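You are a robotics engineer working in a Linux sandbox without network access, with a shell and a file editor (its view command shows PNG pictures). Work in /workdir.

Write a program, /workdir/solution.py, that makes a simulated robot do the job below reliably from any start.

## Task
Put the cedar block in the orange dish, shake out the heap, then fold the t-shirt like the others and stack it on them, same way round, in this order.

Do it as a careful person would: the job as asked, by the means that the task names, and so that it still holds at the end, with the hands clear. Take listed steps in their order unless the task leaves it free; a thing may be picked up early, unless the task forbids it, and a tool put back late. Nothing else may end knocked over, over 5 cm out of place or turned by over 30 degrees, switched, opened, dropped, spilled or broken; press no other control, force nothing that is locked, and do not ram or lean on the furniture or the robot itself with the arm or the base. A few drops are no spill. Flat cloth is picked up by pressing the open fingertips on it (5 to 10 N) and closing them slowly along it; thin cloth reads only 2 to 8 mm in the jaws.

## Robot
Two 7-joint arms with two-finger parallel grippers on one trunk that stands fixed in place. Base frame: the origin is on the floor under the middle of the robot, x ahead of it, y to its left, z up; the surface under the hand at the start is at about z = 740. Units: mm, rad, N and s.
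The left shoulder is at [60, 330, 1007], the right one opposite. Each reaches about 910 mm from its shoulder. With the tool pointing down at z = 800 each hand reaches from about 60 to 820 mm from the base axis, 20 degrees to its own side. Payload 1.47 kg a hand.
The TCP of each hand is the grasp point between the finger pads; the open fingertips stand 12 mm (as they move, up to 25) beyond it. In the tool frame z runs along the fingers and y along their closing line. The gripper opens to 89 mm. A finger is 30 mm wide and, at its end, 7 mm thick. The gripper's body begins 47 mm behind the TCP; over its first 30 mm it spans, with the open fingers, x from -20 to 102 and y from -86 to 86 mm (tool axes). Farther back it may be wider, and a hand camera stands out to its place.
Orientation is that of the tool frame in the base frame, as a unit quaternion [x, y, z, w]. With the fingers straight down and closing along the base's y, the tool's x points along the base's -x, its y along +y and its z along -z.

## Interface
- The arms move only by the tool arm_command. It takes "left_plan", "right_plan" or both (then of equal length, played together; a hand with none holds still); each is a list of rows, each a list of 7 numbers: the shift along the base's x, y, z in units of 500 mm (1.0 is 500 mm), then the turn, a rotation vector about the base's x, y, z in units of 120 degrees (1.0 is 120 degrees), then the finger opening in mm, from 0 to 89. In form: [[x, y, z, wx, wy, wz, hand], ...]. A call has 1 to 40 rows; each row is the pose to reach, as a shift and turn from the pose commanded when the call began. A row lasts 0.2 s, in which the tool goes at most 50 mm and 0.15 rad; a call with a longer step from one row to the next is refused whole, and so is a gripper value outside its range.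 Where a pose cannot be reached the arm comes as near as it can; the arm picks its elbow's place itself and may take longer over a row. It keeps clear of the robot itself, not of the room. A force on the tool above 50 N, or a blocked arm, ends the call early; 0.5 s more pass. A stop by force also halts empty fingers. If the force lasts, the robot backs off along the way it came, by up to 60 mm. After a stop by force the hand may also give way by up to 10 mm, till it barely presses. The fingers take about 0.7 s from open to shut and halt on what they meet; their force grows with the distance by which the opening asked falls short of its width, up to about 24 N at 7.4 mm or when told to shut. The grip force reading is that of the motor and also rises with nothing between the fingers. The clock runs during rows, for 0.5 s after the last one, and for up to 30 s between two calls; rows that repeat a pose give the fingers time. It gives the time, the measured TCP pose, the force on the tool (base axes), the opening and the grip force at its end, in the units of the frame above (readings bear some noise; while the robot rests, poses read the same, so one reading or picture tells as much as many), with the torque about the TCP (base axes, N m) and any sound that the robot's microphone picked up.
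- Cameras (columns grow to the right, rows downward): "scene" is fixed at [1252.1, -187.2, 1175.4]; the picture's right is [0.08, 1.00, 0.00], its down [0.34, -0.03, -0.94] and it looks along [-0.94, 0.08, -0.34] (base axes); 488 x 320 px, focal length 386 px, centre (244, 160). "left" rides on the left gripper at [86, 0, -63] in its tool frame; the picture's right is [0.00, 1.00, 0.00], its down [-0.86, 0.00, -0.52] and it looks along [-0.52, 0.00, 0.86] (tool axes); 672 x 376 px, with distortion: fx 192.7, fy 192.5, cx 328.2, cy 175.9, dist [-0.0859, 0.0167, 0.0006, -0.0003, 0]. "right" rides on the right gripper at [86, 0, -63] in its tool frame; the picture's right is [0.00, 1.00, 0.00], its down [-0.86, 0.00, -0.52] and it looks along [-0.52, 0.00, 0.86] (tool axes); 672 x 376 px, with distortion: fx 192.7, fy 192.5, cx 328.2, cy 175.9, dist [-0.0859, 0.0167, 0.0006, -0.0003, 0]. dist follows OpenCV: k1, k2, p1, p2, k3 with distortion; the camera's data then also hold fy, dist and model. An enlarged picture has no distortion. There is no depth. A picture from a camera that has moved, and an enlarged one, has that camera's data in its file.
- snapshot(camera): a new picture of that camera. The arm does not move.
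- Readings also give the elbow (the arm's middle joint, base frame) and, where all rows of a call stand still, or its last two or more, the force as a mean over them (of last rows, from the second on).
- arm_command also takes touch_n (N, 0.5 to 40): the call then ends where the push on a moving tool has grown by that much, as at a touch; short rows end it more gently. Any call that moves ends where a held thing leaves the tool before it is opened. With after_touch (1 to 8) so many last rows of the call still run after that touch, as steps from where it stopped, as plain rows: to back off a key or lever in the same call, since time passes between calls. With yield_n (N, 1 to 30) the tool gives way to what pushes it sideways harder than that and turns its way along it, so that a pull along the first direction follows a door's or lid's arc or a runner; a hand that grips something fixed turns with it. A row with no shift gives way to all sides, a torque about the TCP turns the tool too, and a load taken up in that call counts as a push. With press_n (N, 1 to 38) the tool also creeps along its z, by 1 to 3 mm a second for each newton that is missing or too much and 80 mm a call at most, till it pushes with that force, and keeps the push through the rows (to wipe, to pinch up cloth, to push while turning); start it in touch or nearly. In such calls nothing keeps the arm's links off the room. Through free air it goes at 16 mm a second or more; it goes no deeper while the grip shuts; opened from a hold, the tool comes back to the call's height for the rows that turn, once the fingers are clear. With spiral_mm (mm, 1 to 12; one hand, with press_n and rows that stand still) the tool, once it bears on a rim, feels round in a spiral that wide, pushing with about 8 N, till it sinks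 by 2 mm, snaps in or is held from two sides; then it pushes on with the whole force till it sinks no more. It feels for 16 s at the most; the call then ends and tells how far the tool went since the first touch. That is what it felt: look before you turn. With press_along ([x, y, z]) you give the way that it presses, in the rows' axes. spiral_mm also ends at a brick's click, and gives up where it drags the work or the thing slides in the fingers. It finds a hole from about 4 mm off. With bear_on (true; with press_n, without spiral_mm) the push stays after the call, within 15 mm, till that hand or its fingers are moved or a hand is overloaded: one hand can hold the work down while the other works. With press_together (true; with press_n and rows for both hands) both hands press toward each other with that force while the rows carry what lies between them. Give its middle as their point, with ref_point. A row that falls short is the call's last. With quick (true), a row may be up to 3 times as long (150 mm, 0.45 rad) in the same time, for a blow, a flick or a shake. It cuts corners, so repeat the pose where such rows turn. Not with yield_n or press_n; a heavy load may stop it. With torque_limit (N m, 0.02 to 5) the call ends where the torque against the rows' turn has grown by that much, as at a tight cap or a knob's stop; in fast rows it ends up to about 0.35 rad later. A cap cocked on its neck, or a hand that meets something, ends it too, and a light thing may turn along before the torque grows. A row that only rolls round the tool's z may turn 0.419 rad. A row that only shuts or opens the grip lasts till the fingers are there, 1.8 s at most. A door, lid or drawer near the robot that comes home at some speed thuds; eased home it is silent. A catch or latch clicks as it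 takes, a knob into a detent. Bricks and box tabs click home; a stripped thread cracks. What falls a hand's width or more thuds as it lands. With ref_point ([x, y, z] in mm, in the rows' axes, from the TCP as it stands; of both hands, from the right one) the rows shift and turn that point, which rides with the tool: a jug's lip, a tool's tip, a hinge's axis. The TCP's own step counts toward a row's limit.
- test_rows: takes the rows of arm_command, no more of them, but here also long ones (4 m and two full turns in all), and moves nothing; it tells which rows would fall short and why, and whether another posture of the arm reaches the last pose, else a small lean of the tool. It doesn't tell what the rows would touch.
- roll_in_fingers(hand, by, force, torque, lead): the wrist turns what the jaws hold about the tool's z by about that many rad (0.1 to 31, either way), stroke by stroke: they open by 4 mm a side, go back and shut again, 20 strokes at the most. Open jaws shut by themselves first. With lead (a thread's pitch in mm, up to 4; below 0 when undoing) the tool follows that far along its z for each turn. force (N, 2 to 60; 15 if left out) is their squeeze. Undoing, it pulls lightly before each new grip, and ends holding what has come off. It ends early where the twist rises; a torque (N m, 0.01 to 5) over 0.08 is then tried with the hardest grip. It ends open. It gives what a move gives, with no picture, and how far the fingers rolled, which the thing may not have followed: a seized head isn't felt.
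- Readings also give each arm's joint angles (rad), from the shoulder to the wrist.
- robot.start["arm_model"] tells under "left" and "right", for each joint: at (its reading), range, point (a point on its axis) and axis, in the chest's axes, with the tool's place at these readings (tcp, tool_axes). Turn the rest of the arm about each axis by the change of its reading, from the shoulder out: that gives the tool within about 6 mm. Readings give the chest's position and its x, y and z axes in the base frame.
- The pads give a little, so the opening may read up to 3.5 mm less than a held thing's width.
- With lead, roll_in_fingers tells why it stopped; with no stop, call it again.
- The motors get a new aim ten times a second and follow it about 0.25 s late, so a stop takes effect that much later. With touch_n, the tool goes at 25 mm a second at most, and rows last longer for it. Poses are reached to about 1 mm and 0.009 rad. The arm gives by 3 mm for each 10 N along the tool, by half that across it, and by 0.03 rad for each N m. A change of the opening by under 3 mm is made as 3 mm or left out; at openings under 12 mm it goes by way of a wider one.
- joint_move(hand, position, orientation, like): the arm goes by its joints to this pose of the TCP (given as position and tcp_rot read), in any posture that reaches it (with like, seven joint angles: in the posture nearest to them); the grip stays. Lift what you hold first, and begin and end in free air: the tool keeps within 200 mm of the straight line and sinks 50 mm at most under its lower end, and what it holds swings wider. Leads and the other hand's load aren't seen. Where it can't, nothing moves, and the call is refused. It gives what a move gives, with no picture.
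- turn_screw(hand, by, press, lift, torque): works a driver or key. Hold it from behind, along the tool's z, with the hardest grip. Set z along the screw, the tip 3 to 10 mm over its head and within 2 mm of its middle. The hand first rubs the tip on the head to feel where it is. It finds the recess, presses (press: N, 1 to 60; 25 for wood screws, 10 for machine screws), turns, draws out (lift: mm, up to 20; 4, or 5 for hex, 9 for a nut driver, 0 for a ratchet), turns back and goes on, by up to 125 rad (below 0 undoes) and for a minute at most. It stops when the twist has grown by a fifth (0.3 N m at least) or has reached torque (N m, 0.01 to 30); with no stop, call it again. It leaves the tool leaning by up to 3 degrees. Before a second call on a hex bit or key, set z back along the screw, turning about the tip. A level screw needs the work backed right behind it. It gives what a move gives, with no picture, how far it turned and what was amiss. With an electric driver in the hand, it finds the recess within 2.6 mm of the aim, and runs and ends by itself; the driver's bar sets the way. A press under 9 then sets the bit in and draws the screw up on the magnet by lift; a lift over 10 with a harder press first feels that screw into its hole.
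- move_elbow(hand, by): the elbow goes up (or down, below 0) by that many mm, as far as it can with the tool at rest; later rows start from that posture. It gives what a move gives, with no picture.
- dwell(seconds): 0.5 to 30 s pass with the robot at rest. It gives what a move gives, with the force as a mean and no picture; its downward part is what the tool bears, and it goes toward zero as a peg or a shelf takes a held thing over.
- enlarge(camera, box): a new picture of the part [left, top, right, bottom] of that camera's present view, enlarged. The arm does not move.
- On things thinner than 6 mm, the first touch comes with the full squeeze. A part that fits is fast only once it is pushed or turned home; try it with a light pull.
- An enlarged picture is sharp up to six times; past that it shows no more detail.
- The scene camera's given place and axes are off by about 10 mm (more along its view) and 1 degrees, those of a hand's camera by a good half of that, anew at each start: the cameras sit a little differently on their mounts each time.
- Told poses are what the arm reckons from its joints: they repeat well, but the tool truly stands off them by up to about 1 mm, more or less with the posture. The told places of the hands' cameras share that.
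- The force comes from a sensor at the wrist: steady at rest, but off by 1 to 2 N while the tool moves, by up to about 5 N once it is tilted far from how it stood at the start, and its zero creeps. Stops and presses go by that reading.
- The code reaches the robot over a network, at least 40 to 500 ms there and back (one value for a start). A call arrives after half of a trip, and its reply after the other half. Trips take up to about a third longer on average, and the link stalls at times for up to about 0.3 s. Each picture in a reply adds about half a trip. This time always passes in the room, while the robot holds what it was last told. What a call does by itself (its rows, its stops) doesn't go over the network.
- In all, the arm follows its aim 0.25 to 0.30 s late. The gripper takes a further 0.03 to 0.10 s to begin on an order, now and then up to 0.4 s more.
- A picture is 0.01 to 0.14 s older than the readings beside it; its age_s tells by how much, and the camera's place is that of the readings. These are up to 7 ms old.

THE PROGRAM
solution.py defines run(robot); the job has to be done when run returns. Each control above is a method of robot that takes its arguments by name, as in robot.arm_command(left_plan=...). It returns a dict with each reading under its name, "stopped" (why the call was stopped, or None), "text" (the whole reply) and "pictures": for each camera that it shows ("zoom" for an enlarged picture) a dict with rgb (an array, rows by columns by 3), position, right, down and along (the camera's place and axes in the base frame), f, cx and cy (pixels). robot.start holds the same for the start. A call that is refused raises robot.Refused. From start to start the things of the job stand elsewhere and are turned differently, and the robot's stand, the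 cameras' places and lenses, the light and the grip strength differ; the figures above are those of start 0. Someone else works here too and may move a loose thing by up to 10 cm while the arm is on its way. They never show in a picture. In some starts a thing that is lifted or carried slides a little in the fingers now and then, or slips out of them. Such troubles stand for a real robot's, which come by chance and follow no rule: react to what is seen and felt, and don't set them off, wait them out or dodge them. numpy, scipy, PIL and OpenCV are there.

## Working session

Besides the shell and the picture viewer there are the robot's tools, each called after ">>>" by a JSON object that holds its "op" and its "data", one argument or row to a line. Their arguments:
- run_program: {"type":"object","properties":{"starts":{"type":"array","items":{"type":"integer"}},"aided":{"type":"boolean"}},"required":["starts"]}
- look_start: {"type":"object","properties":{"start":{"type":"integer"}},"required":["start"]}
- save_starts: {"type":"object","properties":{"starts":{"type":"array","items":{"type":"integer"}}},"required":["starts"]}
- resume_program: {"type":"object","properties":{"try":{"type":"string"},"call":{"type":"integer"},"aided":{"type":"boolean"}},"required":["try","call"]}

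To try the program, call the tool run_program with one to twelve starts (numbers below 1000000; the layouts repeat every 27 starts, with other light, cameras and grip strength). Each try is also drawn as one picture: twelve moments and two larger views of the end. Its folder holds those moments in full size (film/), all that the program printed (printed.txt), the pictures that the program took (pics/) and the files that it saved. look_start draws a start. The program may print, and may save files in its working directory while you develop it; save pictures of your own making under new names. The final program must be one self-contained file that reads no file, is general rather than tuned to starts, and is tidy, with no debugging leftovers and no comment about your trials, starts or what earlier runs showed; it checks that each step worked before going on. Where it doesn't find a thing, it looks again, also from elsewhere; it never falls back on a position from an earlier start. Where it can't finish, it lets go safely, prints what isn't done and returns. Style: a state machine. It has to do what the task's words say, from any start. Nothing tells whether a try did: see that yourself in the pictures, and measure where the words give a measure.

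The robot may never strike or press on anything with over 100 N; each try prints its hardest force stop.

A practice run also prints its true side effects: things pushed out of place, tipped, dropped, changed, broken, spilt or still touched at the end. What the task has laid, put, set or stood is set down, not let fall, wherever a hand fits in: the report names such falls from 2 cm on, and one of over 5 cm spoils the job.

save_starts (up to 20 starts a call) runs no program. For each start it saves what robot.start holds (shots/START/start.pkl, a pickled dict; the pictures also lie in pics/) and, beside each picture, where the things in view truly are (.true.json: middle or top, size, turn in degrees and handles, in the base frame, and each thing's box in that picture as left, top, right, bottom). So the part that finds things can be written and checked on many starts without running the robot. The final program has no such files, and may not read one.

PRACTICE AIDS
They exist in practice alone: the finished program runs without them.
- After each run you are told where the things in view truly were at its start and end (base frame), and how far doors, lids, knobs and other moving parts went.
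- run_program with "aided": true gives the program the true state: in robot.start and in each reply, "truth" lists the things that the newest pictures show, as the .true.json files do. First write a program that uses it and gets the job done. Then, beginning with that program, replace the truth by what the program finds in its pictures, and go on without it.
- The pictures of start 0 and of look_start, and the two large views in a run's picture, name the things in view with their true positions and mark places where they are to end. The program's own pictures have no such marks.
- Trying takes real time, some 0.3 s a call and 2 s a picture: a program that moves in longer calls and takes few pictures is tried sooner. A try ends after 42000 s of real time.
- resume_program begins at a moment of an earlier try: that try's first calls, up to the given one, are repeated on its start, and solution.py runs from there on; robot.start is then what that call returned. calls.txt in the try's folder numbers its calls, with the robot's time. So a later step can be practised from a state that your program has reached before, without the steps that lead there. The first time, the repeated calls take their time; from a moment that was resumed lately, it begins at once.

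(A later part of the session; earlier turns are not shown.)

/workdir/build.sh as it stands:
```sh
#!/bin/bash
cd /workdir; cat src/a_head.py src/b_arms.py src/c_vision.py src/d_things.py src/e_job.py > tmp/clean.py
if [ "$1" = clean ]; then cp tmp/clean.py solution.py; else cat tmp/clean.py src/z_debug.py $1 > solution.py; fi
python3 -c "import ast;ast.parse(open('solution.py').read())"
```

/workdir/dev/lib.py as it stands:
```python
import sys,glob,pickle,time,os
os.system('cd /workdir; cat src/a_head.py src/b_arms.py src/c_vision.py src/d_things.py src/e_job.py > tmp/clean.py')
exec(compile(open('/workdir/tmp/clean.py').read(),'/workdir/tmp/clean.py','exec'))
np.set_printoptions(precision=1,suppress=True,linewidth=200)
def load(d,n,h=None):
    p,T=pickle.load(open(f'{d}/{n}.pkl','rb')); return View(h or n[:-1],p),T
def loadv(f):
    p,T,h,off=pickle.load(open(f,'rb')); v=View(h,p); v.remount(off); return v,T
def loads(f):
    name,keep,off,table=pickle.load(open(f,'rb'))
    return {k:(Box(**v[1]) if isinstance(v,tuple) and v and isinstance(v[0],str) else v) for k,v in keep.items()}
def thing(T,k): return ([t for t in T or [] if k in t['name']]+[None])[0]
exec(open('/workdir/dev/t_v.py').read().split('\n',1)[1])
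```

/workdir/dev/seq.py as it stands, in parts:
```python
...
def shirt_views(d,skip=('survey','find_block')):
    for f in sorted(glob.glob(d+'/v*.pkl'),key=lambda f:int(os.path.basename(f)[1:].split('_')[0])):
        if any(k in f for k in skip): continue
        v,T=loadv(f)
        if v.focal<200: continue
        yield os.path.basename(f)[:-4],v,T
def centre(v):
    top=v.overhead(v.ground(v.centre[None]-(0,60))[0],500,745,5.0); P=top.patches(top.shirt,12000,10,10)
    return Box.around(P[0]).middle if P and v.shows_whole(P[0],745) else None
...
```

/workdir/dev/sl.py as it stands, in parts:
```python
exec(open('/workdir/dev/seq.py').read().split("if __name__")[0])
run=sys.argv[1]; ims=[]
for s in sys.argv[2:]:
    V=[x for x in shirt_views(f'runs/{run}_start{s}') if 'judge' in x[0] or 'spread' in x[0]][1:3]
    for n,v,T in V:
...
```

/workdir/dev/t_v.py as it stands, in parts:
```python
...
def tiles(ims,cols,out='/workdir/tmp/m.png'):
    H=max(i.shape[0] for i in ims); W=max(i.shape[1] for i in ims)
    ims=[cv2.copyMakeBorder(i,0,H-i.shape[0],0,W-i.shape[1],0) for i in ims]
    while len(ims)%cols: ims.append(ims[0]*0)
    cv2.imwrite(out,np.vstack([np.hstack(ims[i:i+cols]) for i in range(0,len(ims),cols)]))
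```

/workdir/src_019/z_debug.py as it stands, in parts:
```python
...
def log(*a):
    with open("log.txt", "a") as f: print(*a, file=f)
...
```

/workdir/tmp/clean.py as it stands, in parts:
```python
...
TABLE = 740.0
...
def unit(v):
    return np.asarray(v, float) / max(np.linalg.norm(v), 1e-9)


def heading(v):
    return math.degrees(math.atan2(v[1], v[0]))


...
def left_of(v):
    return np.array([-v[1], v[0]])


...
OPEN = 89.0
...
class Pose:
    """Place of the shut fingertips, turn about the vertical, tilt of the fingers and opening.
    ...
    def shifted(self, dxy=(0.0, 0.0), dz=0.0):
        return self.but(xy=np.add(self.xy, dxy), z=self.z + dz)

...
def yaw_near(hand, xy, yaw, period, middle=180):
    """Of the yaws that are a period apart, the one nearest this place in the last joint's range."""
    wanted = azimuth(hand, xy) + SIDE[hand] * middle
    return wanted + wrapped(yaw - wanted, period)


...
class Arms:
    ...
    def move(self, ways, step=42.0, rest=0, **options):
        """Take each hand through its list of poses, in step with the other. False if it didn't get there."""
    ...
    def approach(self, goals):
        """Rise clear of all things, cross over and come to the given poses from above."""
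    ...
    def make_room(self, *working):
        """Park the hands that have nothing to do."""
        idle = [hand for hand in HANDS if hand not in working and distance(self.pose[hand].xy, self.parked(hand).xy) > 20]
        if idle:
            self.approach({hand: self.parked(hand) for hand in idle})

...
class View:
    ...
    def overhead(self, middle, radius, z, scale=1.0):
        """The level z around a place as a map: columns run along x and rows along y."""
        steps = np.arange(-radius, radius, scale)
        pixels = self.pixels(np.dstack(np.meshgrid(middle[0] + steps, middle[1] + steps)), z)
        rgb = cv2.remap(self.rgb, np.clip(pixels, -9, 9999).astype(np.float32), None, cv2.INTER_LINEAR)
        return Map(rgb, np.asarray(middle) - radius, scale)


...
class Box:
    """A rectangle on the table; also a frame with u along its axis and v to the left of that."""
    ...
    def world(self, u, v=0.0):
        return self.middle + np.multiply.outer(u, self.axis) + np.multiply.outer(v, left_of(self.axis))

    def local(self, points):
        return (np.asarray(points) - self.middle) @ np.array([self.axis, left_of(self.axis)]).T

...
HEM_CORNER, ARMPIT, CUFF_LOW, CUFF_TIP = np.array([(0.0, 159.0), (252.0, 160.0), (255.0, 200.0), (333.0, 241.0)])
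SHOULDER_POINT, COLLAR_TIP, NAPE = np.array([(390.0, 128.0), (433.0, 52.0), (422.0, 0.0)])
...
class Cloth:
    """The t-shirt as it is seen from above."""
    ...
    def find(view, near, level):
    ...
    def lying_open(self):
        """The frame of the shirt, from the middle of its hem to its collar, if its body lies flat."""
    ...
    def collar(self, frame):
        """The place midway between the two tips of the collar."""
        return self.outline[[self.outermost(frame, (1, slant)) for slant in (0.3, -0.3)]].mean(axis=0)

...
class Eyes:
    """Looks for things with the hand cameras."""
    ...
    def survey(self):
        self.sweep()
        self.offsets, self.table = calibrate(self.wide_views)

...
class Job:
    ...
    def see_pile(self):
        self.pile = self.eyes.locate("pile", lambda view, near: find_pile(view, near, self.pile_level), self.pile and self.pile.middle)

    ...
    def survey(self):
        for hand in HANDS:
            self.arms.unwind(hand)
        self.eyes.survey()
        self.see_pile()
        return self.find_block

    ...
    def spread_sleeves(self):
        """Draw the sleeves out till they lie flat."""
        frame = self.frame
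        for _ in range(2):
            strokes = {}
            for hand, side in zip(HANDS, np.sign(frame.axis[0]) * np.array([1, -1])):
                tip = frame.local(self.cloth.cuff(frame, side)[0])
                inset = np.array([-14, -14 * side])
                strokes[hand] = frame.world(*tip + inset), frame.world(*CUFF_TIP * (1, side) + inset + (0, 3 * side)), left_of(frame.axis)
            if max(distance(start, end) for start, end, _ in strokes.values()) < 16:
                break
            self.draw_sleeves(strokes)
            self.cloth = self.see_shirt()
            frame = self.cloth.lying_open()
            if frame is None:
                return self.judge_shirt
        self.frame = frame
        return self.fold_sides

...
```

View /workdir/tmp/m.png

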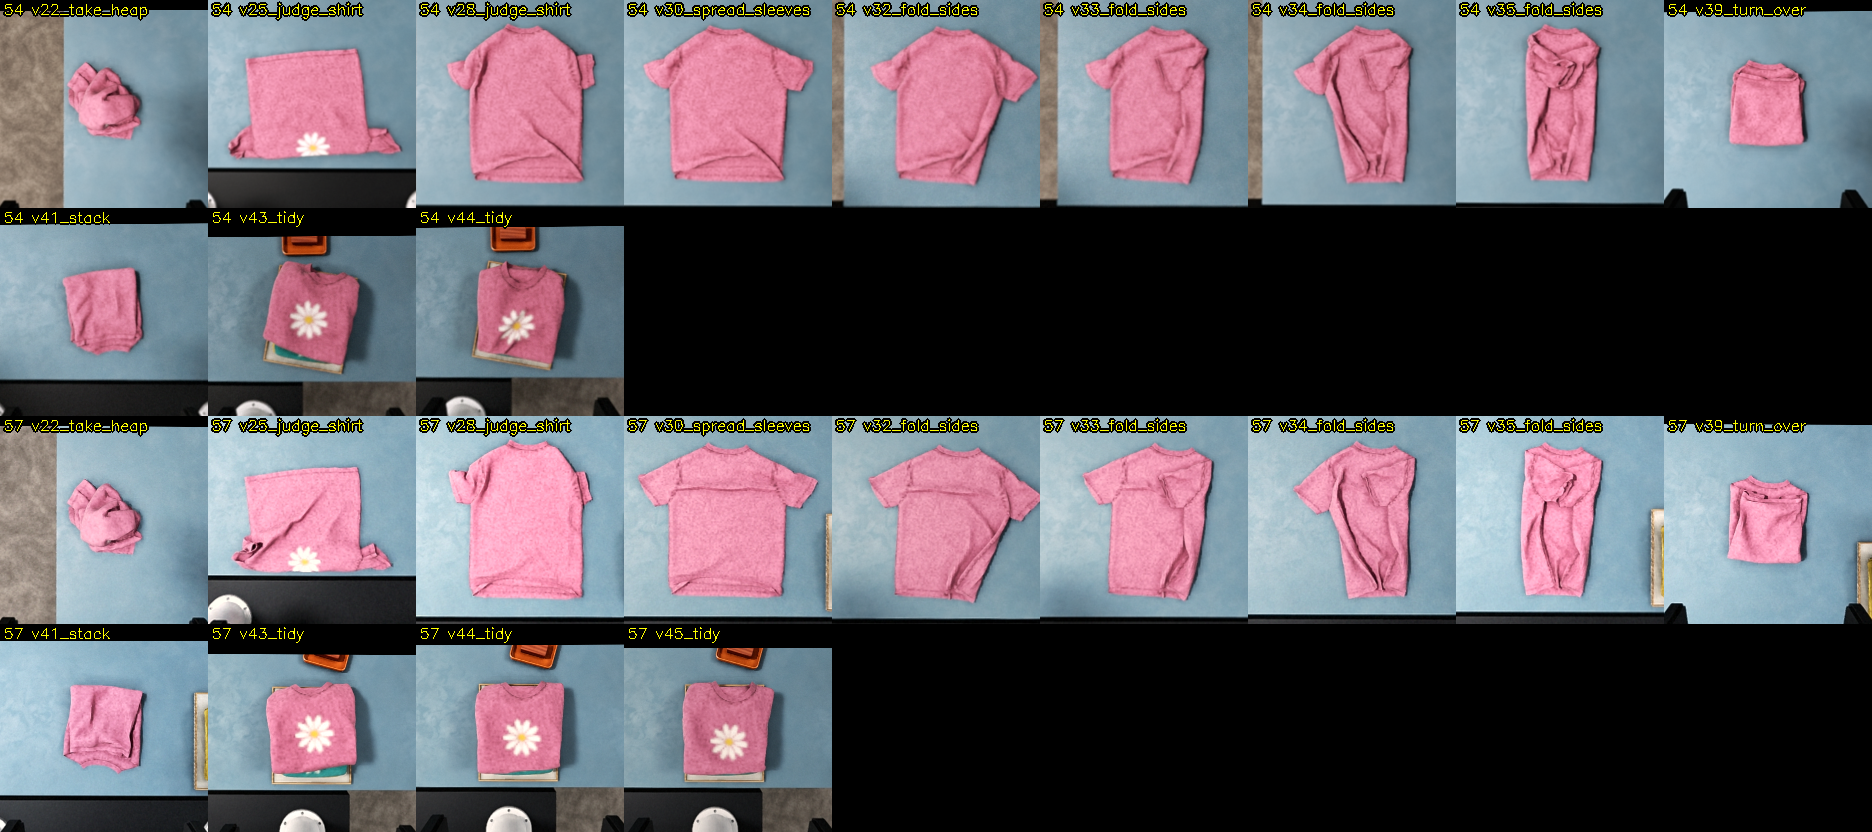

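View /workdir/start0/pics/000_scene.png

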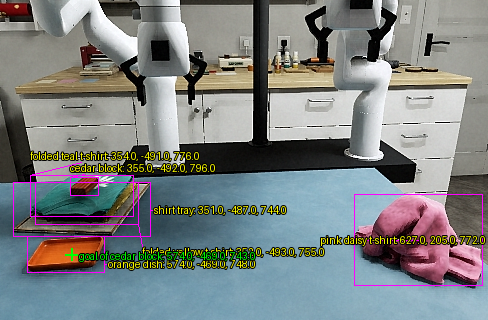

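```bash
cd /workdir; cat > dev/v3.py <<'EOF'
def _slide(job, dy):
    arms, pile = job.arms, job.pile
    way = np.sign(dy); across = left_of(pile.axis)
    edge = pile.world(0, -way * 110)
    pose = Pose(edge - way * 40 * across, TABLE - 8, yaw_near("right", edge, heading(-way * across), 360), grip=OPEN)
    arms.make_room("right")
    arms.approach({"right": pose.shifted(dz=70)})
    arms.move({"right": [pose.shifted(dz=20), pose]})
    log("touch")
    arms.move({"right": [pose.shifted(way * 45 * across)]}, step=5, touch_n=1.5)
    log("push")
    p = arms.pose["right"]
    ok = arms.move({"right": [p.shifted((0, dy))]}, step=14, rest=1)
    log("pushed", ok)
    p = arms.pose["right"]
    arms.move({"right": [p.shifted((0, -way * 15)), p.shifted((0, -way * 15), 80)]})
    job.pile = replace(pile, middle=pile.middle + (0, dy))
def resume(job):
    job.survey()
    def show(tag):
        r = job.arms.robot.enlarge(camera="right", box=Eyes.CLOSE)
        log(tag, "est", job.pile.middle.round(), round(heading(job.pile.axis), 1), [(t["name"], t.get("centre") or t.get("top"), t.get("yaw")) for t in r.get("truth") or []])
    show("start"); home = job.pile
    dy = max(-350 - home.middle[1], 120)
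    _slide(job, dy); job.see_pile(); show("out")
    _slide(job, home.middle[1] - job.pile.middle[1]); job.see_pile(); show("back")
EOF
./build.sh dev/v3.py
```

```text
(no output)
```

>>> {"op": "run_program", "data": {
  "starts": [8,15,24,0],
  "aided": true
}}

```text
start 8: the program ran to its end; ended at 83 s after 46 calls; force stops 0; side effects: none; picture: runs/020_start8/film.png
truly, at the start (base frame, mm): cedar block middle [451.0, -627.0, 796.0], turned 169.0 degrees; orange dish top [670.0, -592.0, 743.0], turned -82.0 degrees; pink daisy t-shirt middle [656.0, 68.0, 772.0], its own corners (two of the hem, then the upper outer ends) [[657.0, -11.0, 741.0], [652.0, 62.0, 741.0], [757.0, 113.0, 741.0], [577.0, 17.0, 741.0]], the middle of its top edge [682.0, 151.0, 745.0], 21% lying open; folded teal t-shirt middle [450.0, -626.0, 776.0], turned -99.0 degrees; folded yellow t-shirt middle [448.0, -627.0, 755.0], turned -102.0 degrees; shirt tray middle [448.0, -622.0, 744.0], turned -101.0 degrees
truly, at the end (base frame, mm): cedar block middle [448.0, -630.0, 797.0], turned 175.0 degrees; orange dish top [670.0, -592.0, 743.0], turned -82.0 degrees; pink daisy t-shirt middle [656.0, 68.0, 772.0], its own corners (two of the hem, then the upper outer ends) [[657.0, -11.0, 741.0], [652.0, 62.0, 741.0], [757.0, 113.0, 741.0], [577.0, 17.0, 741.0]], the middle of its top edge [682.0, 151.0, 745.0], 21% lying open; folded teal t-shirt middle [447.0, -629.0, 776.0], turned -94.0 degrees; folded yellow t-shirt middle [445.0, -630.0, 755.0], turned -97.0 degrees; shirt tray middle [445.0, -626.0, 744.0], turned -95.0 degrees; orange dish middle [670.0, -592.0, 748.0], turned -82.0 degrees

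start 15: the program ran to its end; ended at 79 s after 46 calls; force stops 0; side effects: none; picture: runs/020_start15/film.png
truly, at the start (base frame, mm): cedar block middle [400.0, -684.0, 796.0], turned -174.0 degrees; orange dish top [609.0, -653.0, 743.0], turned -93.0 degrees; pink daisy t-shirt middle [679.0, 7.0, 772.0], its own corners (two of the hem, then the upper outer ends) [[680.0, -72.0, 741.0], [675.0, 0.0, 741.0], [779.0, 52.0, 741.0], [600.0, -45.0, 741.0]], the middle of its top edge [705.0, 90.0, 745.0], 20% lying open; folded teal t-shirt middle [399.0, -683.0, 776.0], turned -83.0 degrees; folded yellow t-shirt middle [399.0, -676.0, 755.0], turned -86.0 degrees; shirt tray middle [395.0, -681.0, 744.0], turned -84.0 degrees
truly, at the end (base frame, mm): cedar block middle [403.0, -705.0, 797.0], turned -170.0 degrees; orange dish top [609.0, -653.0, 743.0], turned -93.0 degrees; pink daisy t-shirt middle [679.0, 7.0, 772.0], its own corners (two of the hem, then the upper outer ends) [[680.0, -72.0, 741.0], [675.0, 0.0, 741.0], [779.0, 52.0, 741.0], [600.0, -45.0, 741.0]], the middle of its top edge [705.0, 90.0, 745.0], 20% lying open; folded teal t-shirt middle [402.0, -704.0, 776.0], turned -79.0 degrees; folded yellow t-shirt middle [401.0, -695.0, 755.0], turned -81.0 degrees; shirt tray middle [399.0, -702.0, 744.0], turned -80.0 degrees; orange dish middle [609.0, -653.0, 748.0], turned -93.0 degrees

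start 24: the program ran to its end; ended at 83 s after 46 calls; force stops 0; side effects: none; picture: runs/020_start24/film.png
truly, at the start (base frame, mm): cedar block middle [442.0, -739.0, 796.0], turned 176.0 degrees; orange dish top [664.0, -684.0, 743.0], turned -83.0 degrees; pink daisy t-shirt middle [713.0, -45.0, 772.0], its own corners (two of the hem, then the upper outer ends) [[705.0, -123.0, 741.0], [709.0, -51.0, 741.0], [818.0, -11.0, 741.0], [629.0, -87.0, 741.0]], the middle of its top edge [749.0, 35.0, 745.0], 21% lying open; folded teal t-shirt middle [441.0, -738.0, 776.0], turned -93.0 degrees; folded yellow t-shirt middle [439.0, -737.0, 755.0], turned -95.0 degrees
truly, at the end (base frame, mm): cedar block middle [442.0, -738.0, 797.0], turned -179.0 degrees; orange dish top [664.0, -684.0, 743.0], turned -83.0 degrees; pink daisy t-shirt middle [713.0, -45.0, 772.0], its own corners (two of the hem, then the upper outer ends) [[705.0, -123.0, 741.0], [709.0, -51.0, 741.0], [818.0, -11.0, 741.0], [629.0, -87.0, 741.0]], the middle of its top edge [749.0, 35.0, 745.0], 21% lying open; folded teal t-shirt middle [440.0, -737.0, 776.0], turned -88.0 degrees; folded yellow t-shirt middle [439.0, -733.0, 755.0], turned -90.0 degrees; shirt tray middle [438.0, -734.0, 744.0], turned -89.0 degrees

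start 0: the program ran to its end; ended at 71 s after 46 calls; force stops 0; side effects: none; picture: runs/020_start0/film.png
truly, at the start (base frame, mm): cedar block middle [355.0, -492.0, 796.0], turned 170.0 degrees; orange dish top [574.0, -469.0, 743.0], turned -89.0 degrees; pink daisy t-shirt middle [627.0, 205.0, 772.0], its own corners (two of the hem, then the upper outer ends) [[632.0, 125.0, 741.0], [623.0, 198.0, 741.0], [725.0, 255.0, 741.0], [551.0, 149.0, 741.0]], the middle of its top edge [648.0, 289.0, 745.0], 21% lying open; folded teal t-shirt middle [354.0, -491.0, 776.0], turned -98.0 degrees; folded yellow t-shirt middle [352.0, -493.0, 755.0], turned -101.0 degrees; shirt tray middle [351.0, -487.0, 744.0], turned -100.0 degrees; orange dish middle [574.0, -469.0, 748.0], turned -89.0 degrees
truly, at the end (base frame, mm): cedar block middle [358.0, -492.0, 797.0], turned 176.0 degrees; orange dish top [574.0, -469.0, 743.0], turned -89.0 degrees; pink daisy t-shirt middle [627.0, 205.0, 772.0], its own corners (two of the hem, then the upper outer ends) [[632.0, 125.0, 741.0], [623.0, 198.0, 741.0], [725.0, 255.0, 741.0], [551.0, 149.0, 741.0]], the middle of its top edge [648.0, 289.0, 745.0], 21% lying open; folded teal t-shirt middle [357.0, -490.0, 776.0], turned -93.0 degrees; folded yellow t-shirt middle [355.0, -490.0, 755.0], turned -96.0 degrees; shirt tray middle [354.0, -487.0, 744.0], turned -94.0 degrees; orange dish middle [574.0, -469.0, 748.0], turned -89.0 degrees
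```

```bash
cd /workdir; for s in 8 15 24 0; do echo == $s; grep -A200 '^start est' runs/020_start$s/log.txt | cut -c1-330 | head -40; done
```

```text
== 8
start est [ 450. -627.] -7.1 [('cedar block', [451.0, -627.0, 796.0], 169.0), ('orange dish', [670.0, -592.0, 743.0], -82.0), ('pink daisy t-shirt', [656.0, 68.0, 772.0], None), ('folded teal t-shirt', [450.0, -626.0, 776.0], -99.0), ('folded yellow t-shirt', [448.0, -627.0, 755.0], -102.0), ('shirt tray', [448.0, -622.0, 744.0]
  t=44.3 R179 r[431,-776,900,-97,0,0,89] w88.8 F[0,0,0] J[-0.7,0.4,-0.2] 
  t=45.7 R184 r[431,-777,802,-97,0,0,89] w88.8 F[0,0,0] J[-0.7,0.5,-0.2] 
  t=48.0 R193 r[431,-776,733,-97,0,0,89] w88.8 F[0,0,0] J[-0.7,0.7,-0.2] 
touch
  t=50.5 R206 r[436,-747,732,-97,0,0,89] w88.8 F[0,0,0] J[-0.7,0.6,-0.2] stopped in row 9 (right hand): the force on the tool changed by as much as 
push
  t=55.6 R245 r[435,-470,732,-97,0,0,89] w88.8 F[0,-1,0] J[-0.3,0.2,-0.1] 
pushed True
  t=57.9 R256 r[435,-485,811,-97,0,0,89] w88.8 F[0,0,0] J[-0.3,0.0,-0.1] 
  t=60.3 R265 r[388,-350,1053,-180,14,0,89] w88.8 F[-1,0,0] J[-0.4,-0.8,0.2] 
  view v13_survey right {'own_corners': [[657.0, -11.0, 741.0], [652.0, 62.0, 741.0], [757.0, 113.0, 741.0], [577.0, 17.0, 741.0]], 'neck': [682.0, 151.0, 745.0], 'lies_open': 0.21, 'top_z': 851.0}
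out est [ 447. -349.] -5.4 [('cedar block', [448.0, -351.0, 797.0], 173.0), ('orange dish', [670.0, -592.0, 743.0], -82.0), ('pink daisy t-shirt', [656.0, 68.0, 772.0], None), ('folded teal t-shirt', [447.0, -349.0, 776.0], -96.0), ('folded yellow t-shirt', [446.0, -351.0, 755.0], -99.0), ('shirt tray', [445.0, -346.0, 744.0], -
  t=63.7 R281 r[461,-200,900,-276,0,0,89] w88.8 F[0,0,0] J[-1.0,-0.3,1.2] 
  t=65.1 R286 r[460,-201,802,-275,0,0,89] w88.8 F[0,0,0] J[-1.5,-0.3,1.8] 
  t=66.6 R293 r[462,-200,732,-276,0,0,89] w88.8 F[0,0,0] J[-1.8,-0.5,2.2] 
touch
  t=68.9 R305 r[458,-225,732,-276,0,0,89] w88.8 F[0,0,0] J[-1.9,-0.4,2.2] stopped in row 8 (right hand): the force on the tool changed by as much as 
push
  t=74.0 R344 r[458,-502,732,-275,0,0,89] w88.8 F[0,1,0] J[-2.6,-0.5,2.2] 
pushed True
  t=75.4 R351 r[458,-487,812,-276,0,0,89] w88.8 F[0,0,0] J[-2.2,-0.3,1.8] 
  t=77.0 R356 r[458,-486,950,-275,0,0,89] w88.8 F[0,0,0] J[-1.6,-0.4,1.1] 
  t=79.5 R365 l[300,540,1130,200,0,0,89] w88.8 F[0,0,0] J[-0.4,-0.5,-0.2] r[458,-486,950,-275,0,0,89] w88.8 F[0,0,0] J[-0.4,-0.1,0.0] 
  t=81.9 R374 r[384,-628,1054,-180,14,0,89] w88.8 F[-1,0,0] J[-0.4,-0.3,-0.4] 
  view v14_survey right {'own_corners': [[657.0, -11.0, 741.0], [652.0, 62.0, 741.0], [757.0, 113.0, 741.0], [577.0, 17.0, 741.0]], 'neck': [682.0, 151.0, 745.0], 'lies_open': 0.21, 'top_z': 851.0}
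back est [ 447. -631.] -2.1 [('cedar block', [448.0, -630.0, 797.0], 175.0), ('orange dish', [670.0, -592.0, 743.0], -82.0), ('pink daisy t-shirt', [656.0, 68.0, 772.0], None), ('folded teal t-shirt', [447.0, -629.0, 776.0], -94.0), ('folded yellow t-shirt', [445.0, -630.0, 755.0], -97.0), ('shirt tray', [445.0, -626.0, 744.0], 
== 15
start est [ 396. -684.] 8.1 [('cedar block', [400.0, -684.0, 796.0], -174.0), ('orange dish', [609.0, -653.0, 743.0], -93.0), ('pink daisy t-shirt', [679.0, 7.0, 772.0], None), ('folded teal t-shirt', [399.0, -683.0, 776.0], -83.0), ('folded yellow t-shirt', [399.0, -676.0, 755.0], -86.0), ('shirt tray', [395.0, -681.0, 744.0], 
  t=40.5 R170 r[418,-831,900,-81,0,0,89] w88.9 F[0,0,0] J[-0.7,0.5,-0.3] 
  t=42.6 R177 r[418,-833,803,-82,0,0,89] w88.9 F[0,0,0] J[-0.8,0.7,-0.2] 
  t=43.9 R183 r[418,-832,733,-82,0,0,89] w88.9 F[0,0,0] J[-0.8,0.8,-0.2] 
touch
  t=46.5 R195 r[413,-799,732,-82,0,0,89] w88.9 F[0,0,0] J[-0.7,0.7,-0.2] stopped in row 9 (right hand): the force on the tool changed by as much as 
push
  t=53.0 R243 r[412,-466,731,-82,0,0,89] w88.9 F[0,0,0] J[-0.3,0.2,-0.1] 
pushed True
  t=54.4 R249 r[411,-480,810,-82,0,0,89] w88.9 F[0,0,0] J[-0.3,-0.1,-0.1] 
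  t=56.7 R259 r[335,-350,1054,-180,14,0,89] w88.9 F[0,0,0] J[-0.5,-1.0,0.2] 
  view v13_survey right {'own_corners': [[680.0, -72.0, 741.0], [675.0, 0.0, 741.0], [779.0, 52.0, 741.0], [600.0, -45.0, 741.0]], 'neck': [705.0, 90.0, 745.0], 'lies_open': 0.2, 'top_z': 851.0}
out est [ 391. -345.] 9.6 [('cedar block', [395.0, -346.0, 797.0], -172.0), ('orange dish', [609.0, -653.0, 743.0], -93.0), ('pink daisy t-shirt', [679.0, 7.0, 772.0], None), ('folded teal t-shirt', [394.0, -345.0, 776.0], -81.0), ('folded yellow t-shirt', [394.0, -336.0, 755.0], -83.0), ('shirt tray', [391.0, -342.0, 744.0], -8
  t=59.5 R272 r[366,-198,900,-260,0,0,89] w88.9 F[0,0,0] J[-0.8,-0.9,1.0] 
  t=60.8 R277 r[366,-197,803,-260,0,0,89] w88.9 F[0,0,0] J[-0.9,-0.8,1.4] 
  t=62.1 R283 r[367,-197,732,-261,0,0,89] w88.9 F[0,0,0] J[-1.1,-0.8,1.7] 
touch
  t=65.2 R301 r[374,-241,732,-260,0,0,89] w88.9 F[0,1,0] J[-1.2,-0.7,1.7] stopped in row 10 (right hand): the force on the tool changed by as much as
push
  t=71.1 R350 r[374,-580,732,-260,0,0,89] w88.9 F[0,1,0] J[-2.5,-0.7,1.9] 
pushed True
  t=72.6 R358 r[374,-565,812,-260,0,0,89] w88.9 F[0,0,0] J[-2.2,-0.7,1.5] 
  t=74.0 R363 r[374,-564,950,-260,0,0,89] w88.9 F[0,0,0] J[-2.0,-0.7,1.1] 
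  t=76.4 R372 l[300,541,1129,200,0,0,89] w88.9 F[0,0,0] J[-0.3,-0.5,-0.3] r[374,-565,950,-260,0,0,89] w88.9 F[0,0,0] J[-0.6,-0.3,-0.0] 
  t=78.6 R380 r[329,-684,1055,-180,14,0,89] w88.9 F[0,0,0] J[-0.5,-0.3,-0.4] 
  view v14_survey right {'own_corners': [[680.0, -72.0, 741.0], [675.0, 0.0, 741.0], [779.0, 52.0, 741.0], [600.0, -45.0, 741.0]], 'neck': [705.0, 90.0, 745.0], 'lies_open': 0.2, 'top_z': 851.0}
back est [ 399. -705.] 11.8 [('cedar block', [403.0, -705.0, 797.0], -170.0), ('orange dish', [609.0, -653.0, 743.0], -93.0), ('pink daisy t-shirt', [679.0, 7.0, 772.0], None), ('folded teal t-shirt', [402.0, -704.0, 776.0], -79.0), ('folded yellow t-shirt', [401.0, -695.0, 755.0], -81.0), ('shirt tray', [399.0, -702.0, 744.0], 
== 24
start est [ 442. -738.] -1.0 [('cedar block', [442.0, -739.0, 796.0], 176.0), ('orange dish', [664.0, -684.0, 743.0], -83.0), ('pink daisy t-shirt', [713.0, -45.0, 772.0], None), ('folded teal t-shirt', [441.0, -738.0, 776.0], -93.0), ('folded yellow t-shirt', [439.0, -737.0, 755.0], -95.0), ('shirt tray', [438.0, -734.0, 744.0]
  t=40.8 R162 r[440,-887,901,-91,0,0,89] w88.8 F[0,0,1] J[-0.8,0.8,-0.2] 
  t=42.9 R170 r[439,-888,803,-91,0,0,89] w88.8 F[0,0,0] J[-0.8,0.9,-0.2] 
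  t=44.4 R177 r[439,-888,732,-91,0,0,89] w88.8 F[0,0,0] J[-0.9,1.0,-0.2] 
touch
  t=47.1 R189 r[440,-853,732,-91,0,0,89] w88.8 F[0,0,0] J[-0.8,0.9,-0.2] stopped in row 9 (right hand): the force on the tool changed by as much as 
push
  t=54.4 R243 r[440,-465,731,-91,0,0,89] w88.8 F[0,0,0] J[-0.2,0.2,-0.1] 
pushed True
  t=56.5 R252 r[440,-480,811,-91,0,0,89] w88.8 F[0,0,0] J[-0.3,0.0,-0.1] 
  t=58.9 R260 r[379,-350,1054,-180,14,0,89] w88.8 F[0,0,0] J[-0.4,-0.8,0.2] 
  view v13_survey right {'own_corners': [[705.0, -123.0, 741.0], [709.0, -51.0, 741.0], [818.0, -11.0, 741.0], [629.0, -87.0, 741.0]], 'neck': [749.0, 35.0, 745.0], 'lies_open': 0.21, 'top_z': 851.0}
out est [ 436. -344.] 1.2 [('cedar block', [438.0, -345.0, 797.0], 179.0), ('orange dish', [664.0, -684.0, 743.0], -83.0), ('pink daisy t-shirt', [713.0, -45.0, 772.0], None), ('folded teal t-shirt', [437.0, -344.0, 776.0], -90.0), ('folded yellow t-shirt', [435.0, -341.0, 755.0], -92.0), ('shirt tray', [434.0, -341.0, 744.0], -
  t=62.8 R277 r[434,-195,900,-268,0,0,89] w88.8 F[0,0,0] J[-0.8,-0.4,1.1] 
  t=64.1 R282 r[432,-194,803,-269,0,0,89] w88.8 F[0,0,0] J[-1.2,-0.2,1.6] 
  t=65.6 R288 r[433,-194,732,-269,0,0,89] w88.8 F[0,0,0] J[-1.7,-0.4,2.2] 
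touch
  t=67.6 R297 r[433,-215,732,-269,0,0,89] w88.8 F[0,0,0] J[-1.7,-0.4,2.1] stopped in row 6 (right hand): the force on the tool changed by as much as 
push
  t=74.4 R351 r[434,-609,732,-269,0,0,89] w88.8 F[0,1,0] J[-2.8,-0.6,2.2] 
pushed True
  t=75.8 R358 r[434,-593,812,-269,0,0,89] w88.8 F[0,1,1] J[-2.6,-0.4,1.9] 
  t=77.1 R363 r[434,-593,950,-269,0,0,89] w88.8 F[0,0,0] J[-2.1,-0.3,1.4] 
  t=79.8 R373 l[300,540,1131,200,0,0,89] w88.8 F[0,0,0] J[-0.2,-0.5,-0.4] r[434,-594,950,-269,0,0,89] w88.8 F[0,0,0] J[-0.7,-0.0,0.1] 
  t=82.2 R381 r[373,-738,1054,-180,14,0,89] w88.8 F[0,0,1] J[-0.8,-0.0,-0.2] 
  view v14_survey right {'own_corners': [[705.0, -123.0, 741.0], [709.0, -51.0, 741.0], [818.0, -11.0, 741.0], [629.0, -87.0, 741.0]], 'neck': [749.0, 35.0, 745.0], 'lies_open': 0.21, 'top_z': 851.0}
back est [ 440. -736.] 2.4 [('cedar block', [442.0, -738.0, 797.0], -179.0), ('orange dish', [664.0, -684.0, 743.0], -83.0), ('pink daisy t-shirt', [713.0, -45.0, 772.0], None), ('folded teal t-shirt', [440.0, -737.0, 776.0], -88.0), ('folded yellow t-shirt', [439.0, -733.0, 755.0], -90.0), ('shirt tray', [438.0, -734.0, 744.0],
== 0
start est [ 353. -493.] -7.1 [('cedar block', [355.0, -492.0, 796.0], 170.0), ('orange dish', [574.0, -469.0, 743.0], -89.0), ('pink daisy t-shirt', [627.0, 205.0, 772.0], None), ('folded teal t-shirt', [354.0, -491.0, 776.0], -98.0), ('folded yellow t-shirt', [352.0, -493.0, 755.0], -101.0), ('shirt tray', [351.0, -487.0, 744.0
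  t=40.1 R165 r[335,-642,901,-97,0,0,89] w88.8 F[0,0,0] J[0.1,-0.2,-1.0] 
  t=41.5 R170 r[334,-642,801,-98,0,0,89] w88.8 F[0,0,0] J[0.2,0.1,-1.0] 
  t=42.9 R175 r[335,-642,732,-97,0,0,89] w88.8 F[0,0,1] J[-0.0,0.4,-0.8] 
touch
  t=45.4 R188 r[339,-609,732,-97,0,0,89] w88.8 F[0,0,0] J[0.1,0.3,-0.8] stopped in row 9 (right hand): the force on the tool changed by as much as 
push
  t=48.6 R210 r[339,-466,731,-97,0,0,89] w88.8 F[0,0,0] J[0.5,-0.0,-1.0] 
pushed True
  t=50.8 R219 r[339,-480,812,-97,0,0,89] w88.8 F[0,0,0] J[0.3,-0.4,-0.8] 
  t=53.9 R231 r[292,-350,1054,-180,14,0,89] w88.8 F[0,0,0] J[-0.1,-1.1,0.0] 
  view v13_survey right {'own_corners': [[632.0, 125.0, 741.0], [623.0, 198.0, 741.0], [725.0, 255.0, 741.0], [551.0, 149.0, 741.0]], 'neck': [648.0, 289.0, 745.0], 'lies_open': 0.21, 'top_z': 851.0}
out est [ 352. -349.] -3.9 [('cedar block', [354.0, -347.0, 797.0], 173.0), ('orange dish', [574.0, -469.0, 743.0], -89.0), ('pink daisy t-shirt', [627.0, 205.0, 772.0], None), ('folded teal t-shirt', [353.0, -345.0, 776.0], -96.0), ('folded yellow t-shirt', [351.0, -347.0, 755.0], -99.0), ('shirt tray', [350.0, -342.0, 744.0], 
  t=56.8 R244 r[361,-200,899,-274,0,0,89] w88.8 F[0,0,0] J[-0.6,-0.7,0.9] 
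  t=58.2 R250 r[363,-199,803,-274,0,0,89] w88.8 F[0,1,0] J[-0.7,-0.5,1.1] 
  t=59.5 R255 r[362,-200,732,-274,0,0,89] w88.8 F[0,0,0] J[-1.3,-0.2,1.8] 
touch
  t=61.5 R264 r[361,-219,732,-274,0,0,89] w88.8 F[0,0,0] J[-1.3,-0.2,1.7] stopped in row 6 (right hand): the force on the tool changed by as much as 
push
  t=64.6 R287 r[361,-362,732,-274,0,0,89] w88.8 F[0,1,0] J[-1.4,-0.1,1.3] 
pushed True
  t=66.0 R294 r[362,-347,812,-274,0,0,89] w88.8 F[0,0,1] J[-0.9,-0.5,0.9] 
  t=67.3 R299 r[361,-347,949,-274,0,0,89] w88.8 F[0,0,0] J[-0.9,-0.8,0.7] 
  t=68.3 R303 l[300,540,1129,200,0,0,89] w88.8 F[0,0,0] J[-0.4,-0.5,-0.2] r[361,-347,949,-274,0,0,89] w88.8 F[0,0,0] J[-0.9,-0.8,0.7] 
  t=70.7 R312 r[290,-494,1054,-180,14,0,89] w88.8 F[0,0,0] J[-0.5,-0.9,-0.2] 
  view v14_survey right {'own_corners': [[632.0, 125.0, 741.0], [623.0, 198.0, 741.0], [725.0, 255.0, 741.0], [551.0, 149.0, 741.0]], 'neck': [648.0, 289.0, 745.0], 'lies_open': 0.21, 'top_z': 851.0}
back est [ 356. -494.] -0.7 [('cedar block', [358.0, -492.0, 797.0], 176.0), ('orange dish', [574.0, -469.0, 743.0], -89.0), ('pink daisy t-shirt', [627.0, 205.0, 772.0], None), ('folded teal t-shirt', [357.0, -490.0, 776.0], -93.0), ('folded yellow t-shirt', [355.0, -490.0, 755.0], -96.0), ('shirt tray', [354.0, -487.0, 744.0],
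```

View /workdir/runs/020_start24/film.png

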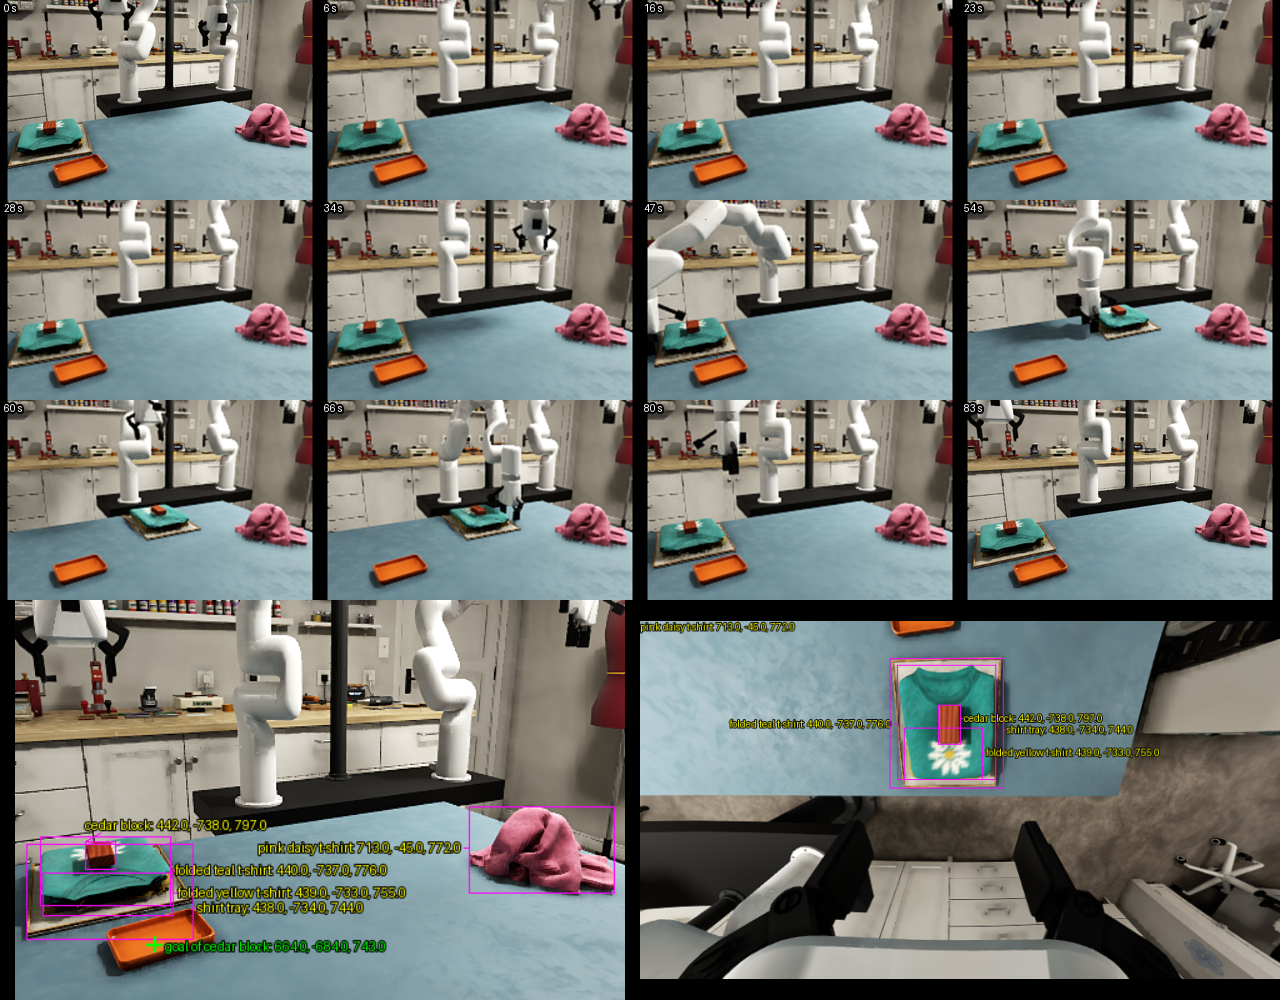

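```bash
cd /workdir; cat dev/sl.py; cat > dev/cf.py <<'EOF'
# cf.py run starts: cuff detection on flat and part-folded views
exec(open('/workdir/dev/seq.py').read().split("if __name__")[0])
def cuff2(c,frame,side):
    l=frame.local(c.outline)*(1,side); out=(l[:,1]>168)&(l[:,0]>200)
    if out.sum()<15: return None
    return [c.outline[out][np.argmax(l[out]@t)] for t in ((-1,0.8),(0.7,1))]
run=sys.argv[1]; ims=[]; PAT=os.environ.get('PAT','judge,spread').split(',')
for s in sys.argv[2:]:
    fr=None
    for n,v,T in shirt_views(f'runs/{run}_start{s}'):
        if not any(k in n for k in ('judge','spread','fold_sides')): continue
        c0=centre(v)
        if c0 is None: continue
        c=Cloth.find(v,c0,743)
        if c is None or c.daisy is not None: continue
        f=c.lying_open() if 'fold' not in n else fr and Box(fr.middle,unit(c.collar(fr)-fr.middle))
        if f is None: continue
        fr=f
        if not any(k in n for k in PAT): continue
        P=[];L=[]
        for side in (1,-1):
            r=cuff2(c,f,side)
            if r: P+=[(r[0],(255,0,0)),(r[1],(0,255,255))]
            L.append((f.world(*(np.array([ARMPIT,CUFF_LOW,CUFF_TIP,SHOULDER_POINT,COLLAR_TIP])*(1,side)).T),(0,255,0),0))
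        if not P: continue
        im=show(v.overhead(f.world(310),270,743,1.4),P,L,None)[85:-85]; cv2.putText(im,f'{s} {n[:9]}',(3,14),0,0.5,(0,255,255),1); ims.append(im)
tiles(ims,5)
EOF
python3 dev/cf.py 019 54 57 67 58 63 68 76 80 62 69 78; grep -h "view.*tidy" runs/019_start5[47]/log.txt; python3 - <<'EOF'
exec(open('/workdir/dev/lib.py').read())
for f in sorted(glob.glob('runs/019_start57/v[34]*.pkl')):
    v,T=loadv(f); t=thing(T,'pink'); print(f[-20:],{k:t[k] for k in t if k not in('name','box','own_corners')} if t else None)
print(thing(T,'teal'),thing(T,'yellow'),thing(T,'tray'))
EOF
```

```text
exec(open('/workdir/dev/seq.py').read().split("if __name__")[0])
run=sys.argv[1]; ims=[]
for s in sys.argv[2:]:
    V=[x for x in shirt_views(f'runs/{run}_start{s}') if 'judge' in x[0] or 'spread' in x[0]][1:3]
    for n,v,T in V:
        c=Cloth.find(v,centre(v),743); fr=c.lying_open()
        if fr is None: fr=Box(centre(v)-(215,0),direction(0))
        top=v.overhead(fr.world(330),270,743,0.9); im=top.rgb.copy()
        half=np.array([(0,0),HEM_CORNER,ARMPIT,CUFF_LOW,CUFF_TIP,SHOULDER_POINT,COLLAR_TIP,NAPE]); poly=fr.world(*np.vstack([half,half[::-1]*(1,-1)]).T)
        cv2.polylines(im,[np.round((poly-top.origin)/top.scale).astype('i4')],True,(255,255,0),1); top.rgb=im
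        ims.append(np.ascontiguousarray(show(top,txt='')[150:470])); cv2.putText(ims[-1],f'{s} {n}',(5,15),0,0.5,(255,255,0),1)
W=np.vstack([np.hstack(ims[i:i+4]) for i in range(0,len(ims),4)]); cv2.imwrite('tmp/m.png',cv2.resize(W,None,fx=0.8,fy=0.8,interpolation=cv2.INTER_AREA)[...,::-1])
  view v43_tidy right {'own_corners': [[442.0, -472.0, 792.0], [390.0, -560.0, 807.0], [388.0, -487.0, 793.0], [423.0, -503.0, 788.0]], 'neck': [472.0, -530.0, 752.0], 'lies_open': 0.31, 'top_z': 827.0}
  view v44_tidy right {'own_corners': [[441.0, -461.0, 792.0], [390.0, -559.0, 807.0], [386.0, -486.0, 793.0], [423.0, -501.0, 791.0]], 'neck': [477.0, -503.0, 771.0], 'lies_open': 0.31, 'top_z': 823.0}
  view v43_tidy right {'own_corners': [[398.0, -294.0, 790.0], [427.0, -403.0, 792.0], [403.0, -338.0, 788.0], [419.0, -367.0, 797.0]], 'neck': [449.0, -360.0, 752.0], 'lies_open': 0.3, 'top_z': 831.0}
  view v44_tidy right {'own_corners': [[398.0, -295.0, 791.0], [420.0, -414.0, 793.0], [401.0, -343.0, 788.0], [411.0, -373.0, 799.0]], 'neck': [453.0, -370.0, 760.0], 'lies_open': 0.31, 'top_z': 826.0}
  view v45_tidy right {'own_corners': [[398.0, -294.0, 790.0], [417.0, -418.0, 792.0], [400.0, -346.0, 788.0], [408.0, -376.0, 801.0]], 'neck': [454.0, -378.0, 766.0], 'lies_open': 0.32, 'top_z': 828.0}
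0_spread_sleeves.pkl {'centre': [459.0, 34.0, 744.0], 'corners': [[555.0, -217.0, 750.0], [568.0, 280.0, 742.0], [241.0, 188.0, 743.0], [235.0, -112.0, 744.0]], 'top_z': 764.0, 'lies_open': 0.95, 'neck': [647.0, 34.0, 742.0]}
7/v32_fold_sides.pkl {'centre': [453.0, 47.0, 745.0], 'corners': [[518.0, -204.0, 751.0], [664.0, 85.0, 744.0], [562.0, 280.0, 747.0], [225.0, -6.0, 742.0]], 'top_z': 767.0, 'lies_open': 0.86, 'neck': [646.0, 32.0, 742.0]}
7/v33_fold_sides.pkl {'centre': [457.0, 66.0, 746.0], 'corners': [[617.0, -77.0, 747.0], [579.0, 274.0, 749.0], [248.0, 208.0, 750.0], [225.0, -7.0, 742.0]], 'top_z': 776.0, 'lies_open': 0.73, 'neck': [644.0, 29.0, 742.0]}
7/v34_fold_sides.pkl {'centre': [452.0, 49.0, 747.0], 'corners': [[618.0, -77.0, 747.0], [587.0, 196.0, 744.0], [226.0, 103.0, 753.0], [230.0, -49.0, 742.0]], 'top_z': 776.0, 'lies_open': 0.63, 'neck': [643.0, 31.0, 742.0]}
7/v35_fold_sides.pkl {'centre': [448.0, 17.0, 748.0], 'corners': [[604.0, -100.0, 745.0], [627.0, 107.0, 751.0], [226.0, 105.0, 742.0], [222.0, -44.0, 742.0]], 'top_z': 776.0, 'lies_open': 0.52, 'neck': [631.0, 6.0, 742.0]}
57/v38_turn_over.pkl {'centre': [513.0, 10.0, 752.0], 'corners': [[604.0, -99.0, 746.0], [630.0, 105.0, 743.0], [428.0, 115.0, 765.0], [420.0, -81.0, 766.0]], 'top_z': 781.0, 'lies_open': 0.3, 'neck': [631.0, 7.0, 742.0]}
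57/v39_turn_over.pkl {'centre': [513.0, 10.0, 752.0], 'corners': [[604.0, -99.0, 746.0], [630.0, 105.0, 743.0], [428.0, 115.0, 765.0], [420.0, -81.0, 766.0]], 'top_z': 781.0, 'lies_open': 0.3, 'neck': [631.0, 7.0, 742.0]}
tart57/v41_stack.pkl {'centre': [378.0, 9.0, 751.0], 'corners': [[463.0, -94.0, 765.0], [475.0, 99.0, 765.0], [288.0, 119.0, 746.0], [258.0, -82.0, 743.0]], 'top_z': 778.0, 'lies_open': 0.3, 'neck': [261.0, 14.0, 742.0]}
start57/v43_tidy.pkl {'centre': [352.0, -355.0, 800.0], 'corners': [[262.0, -457.0, 807.0], [470.0, -449.0, 762.0], [450.0, -262.0, 762.0], [248.0, -265.0, 821.0]], 'top_z': 831.0, 'lies_open': 0.3, 'neck': [449.0, -360.0, 752.0]}
start57/v44_tidy.pkl {'centre': [345.0, -357.0, 799.0], 'corners': [[248.0, -455.0, 792.0], [458.0, -465.0, 781.0], [447.0, -262.0, 771.0], [245.0, -261.0, 813.0]], 'top_z': 826.0, 'lies_open': 0.31, 'neck': [453.0, -370.0, 760.0]}
start57/v45_tidy.pkl {'centre': [342.0, -359.0, 799.0], 'corners': [[439.0, -481.0, 780.0], [454.0, -272.0, 785.0], [243.0, -260.0, 809.0], [244.0, -454.0, 788.0]], 'top_z': 828.0, 'lies_open': 0.32, 'neck': [454.0, -378.0, 766.0]}
{'name': 'folded teal t-shirt', 'centre': [333.0, -358.0, 776.0], 'size': [189.0, 229.0, 21.0], 'yaw': -89.0, 'tilt': 0, 'foot_top_z': [766.0, 787.0]} {'name': 'folded yellow t-shirt', 'centre': [332.0, -355.0, 755.0], 'size': [189.0, 229.0, 21.0], 'yaw': -91.0, 'tilt': 0, 'foot_top_z': [743.0, 767.0]} {'name': 'shirt tray', 'centre': [330.0, -355.0, 744.0], 'size': [220.0, 270.0, 9.0], 'yaw': -90.0, 'tilt': 0, 'foot_top_z': [740.0, 749.0]}
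```

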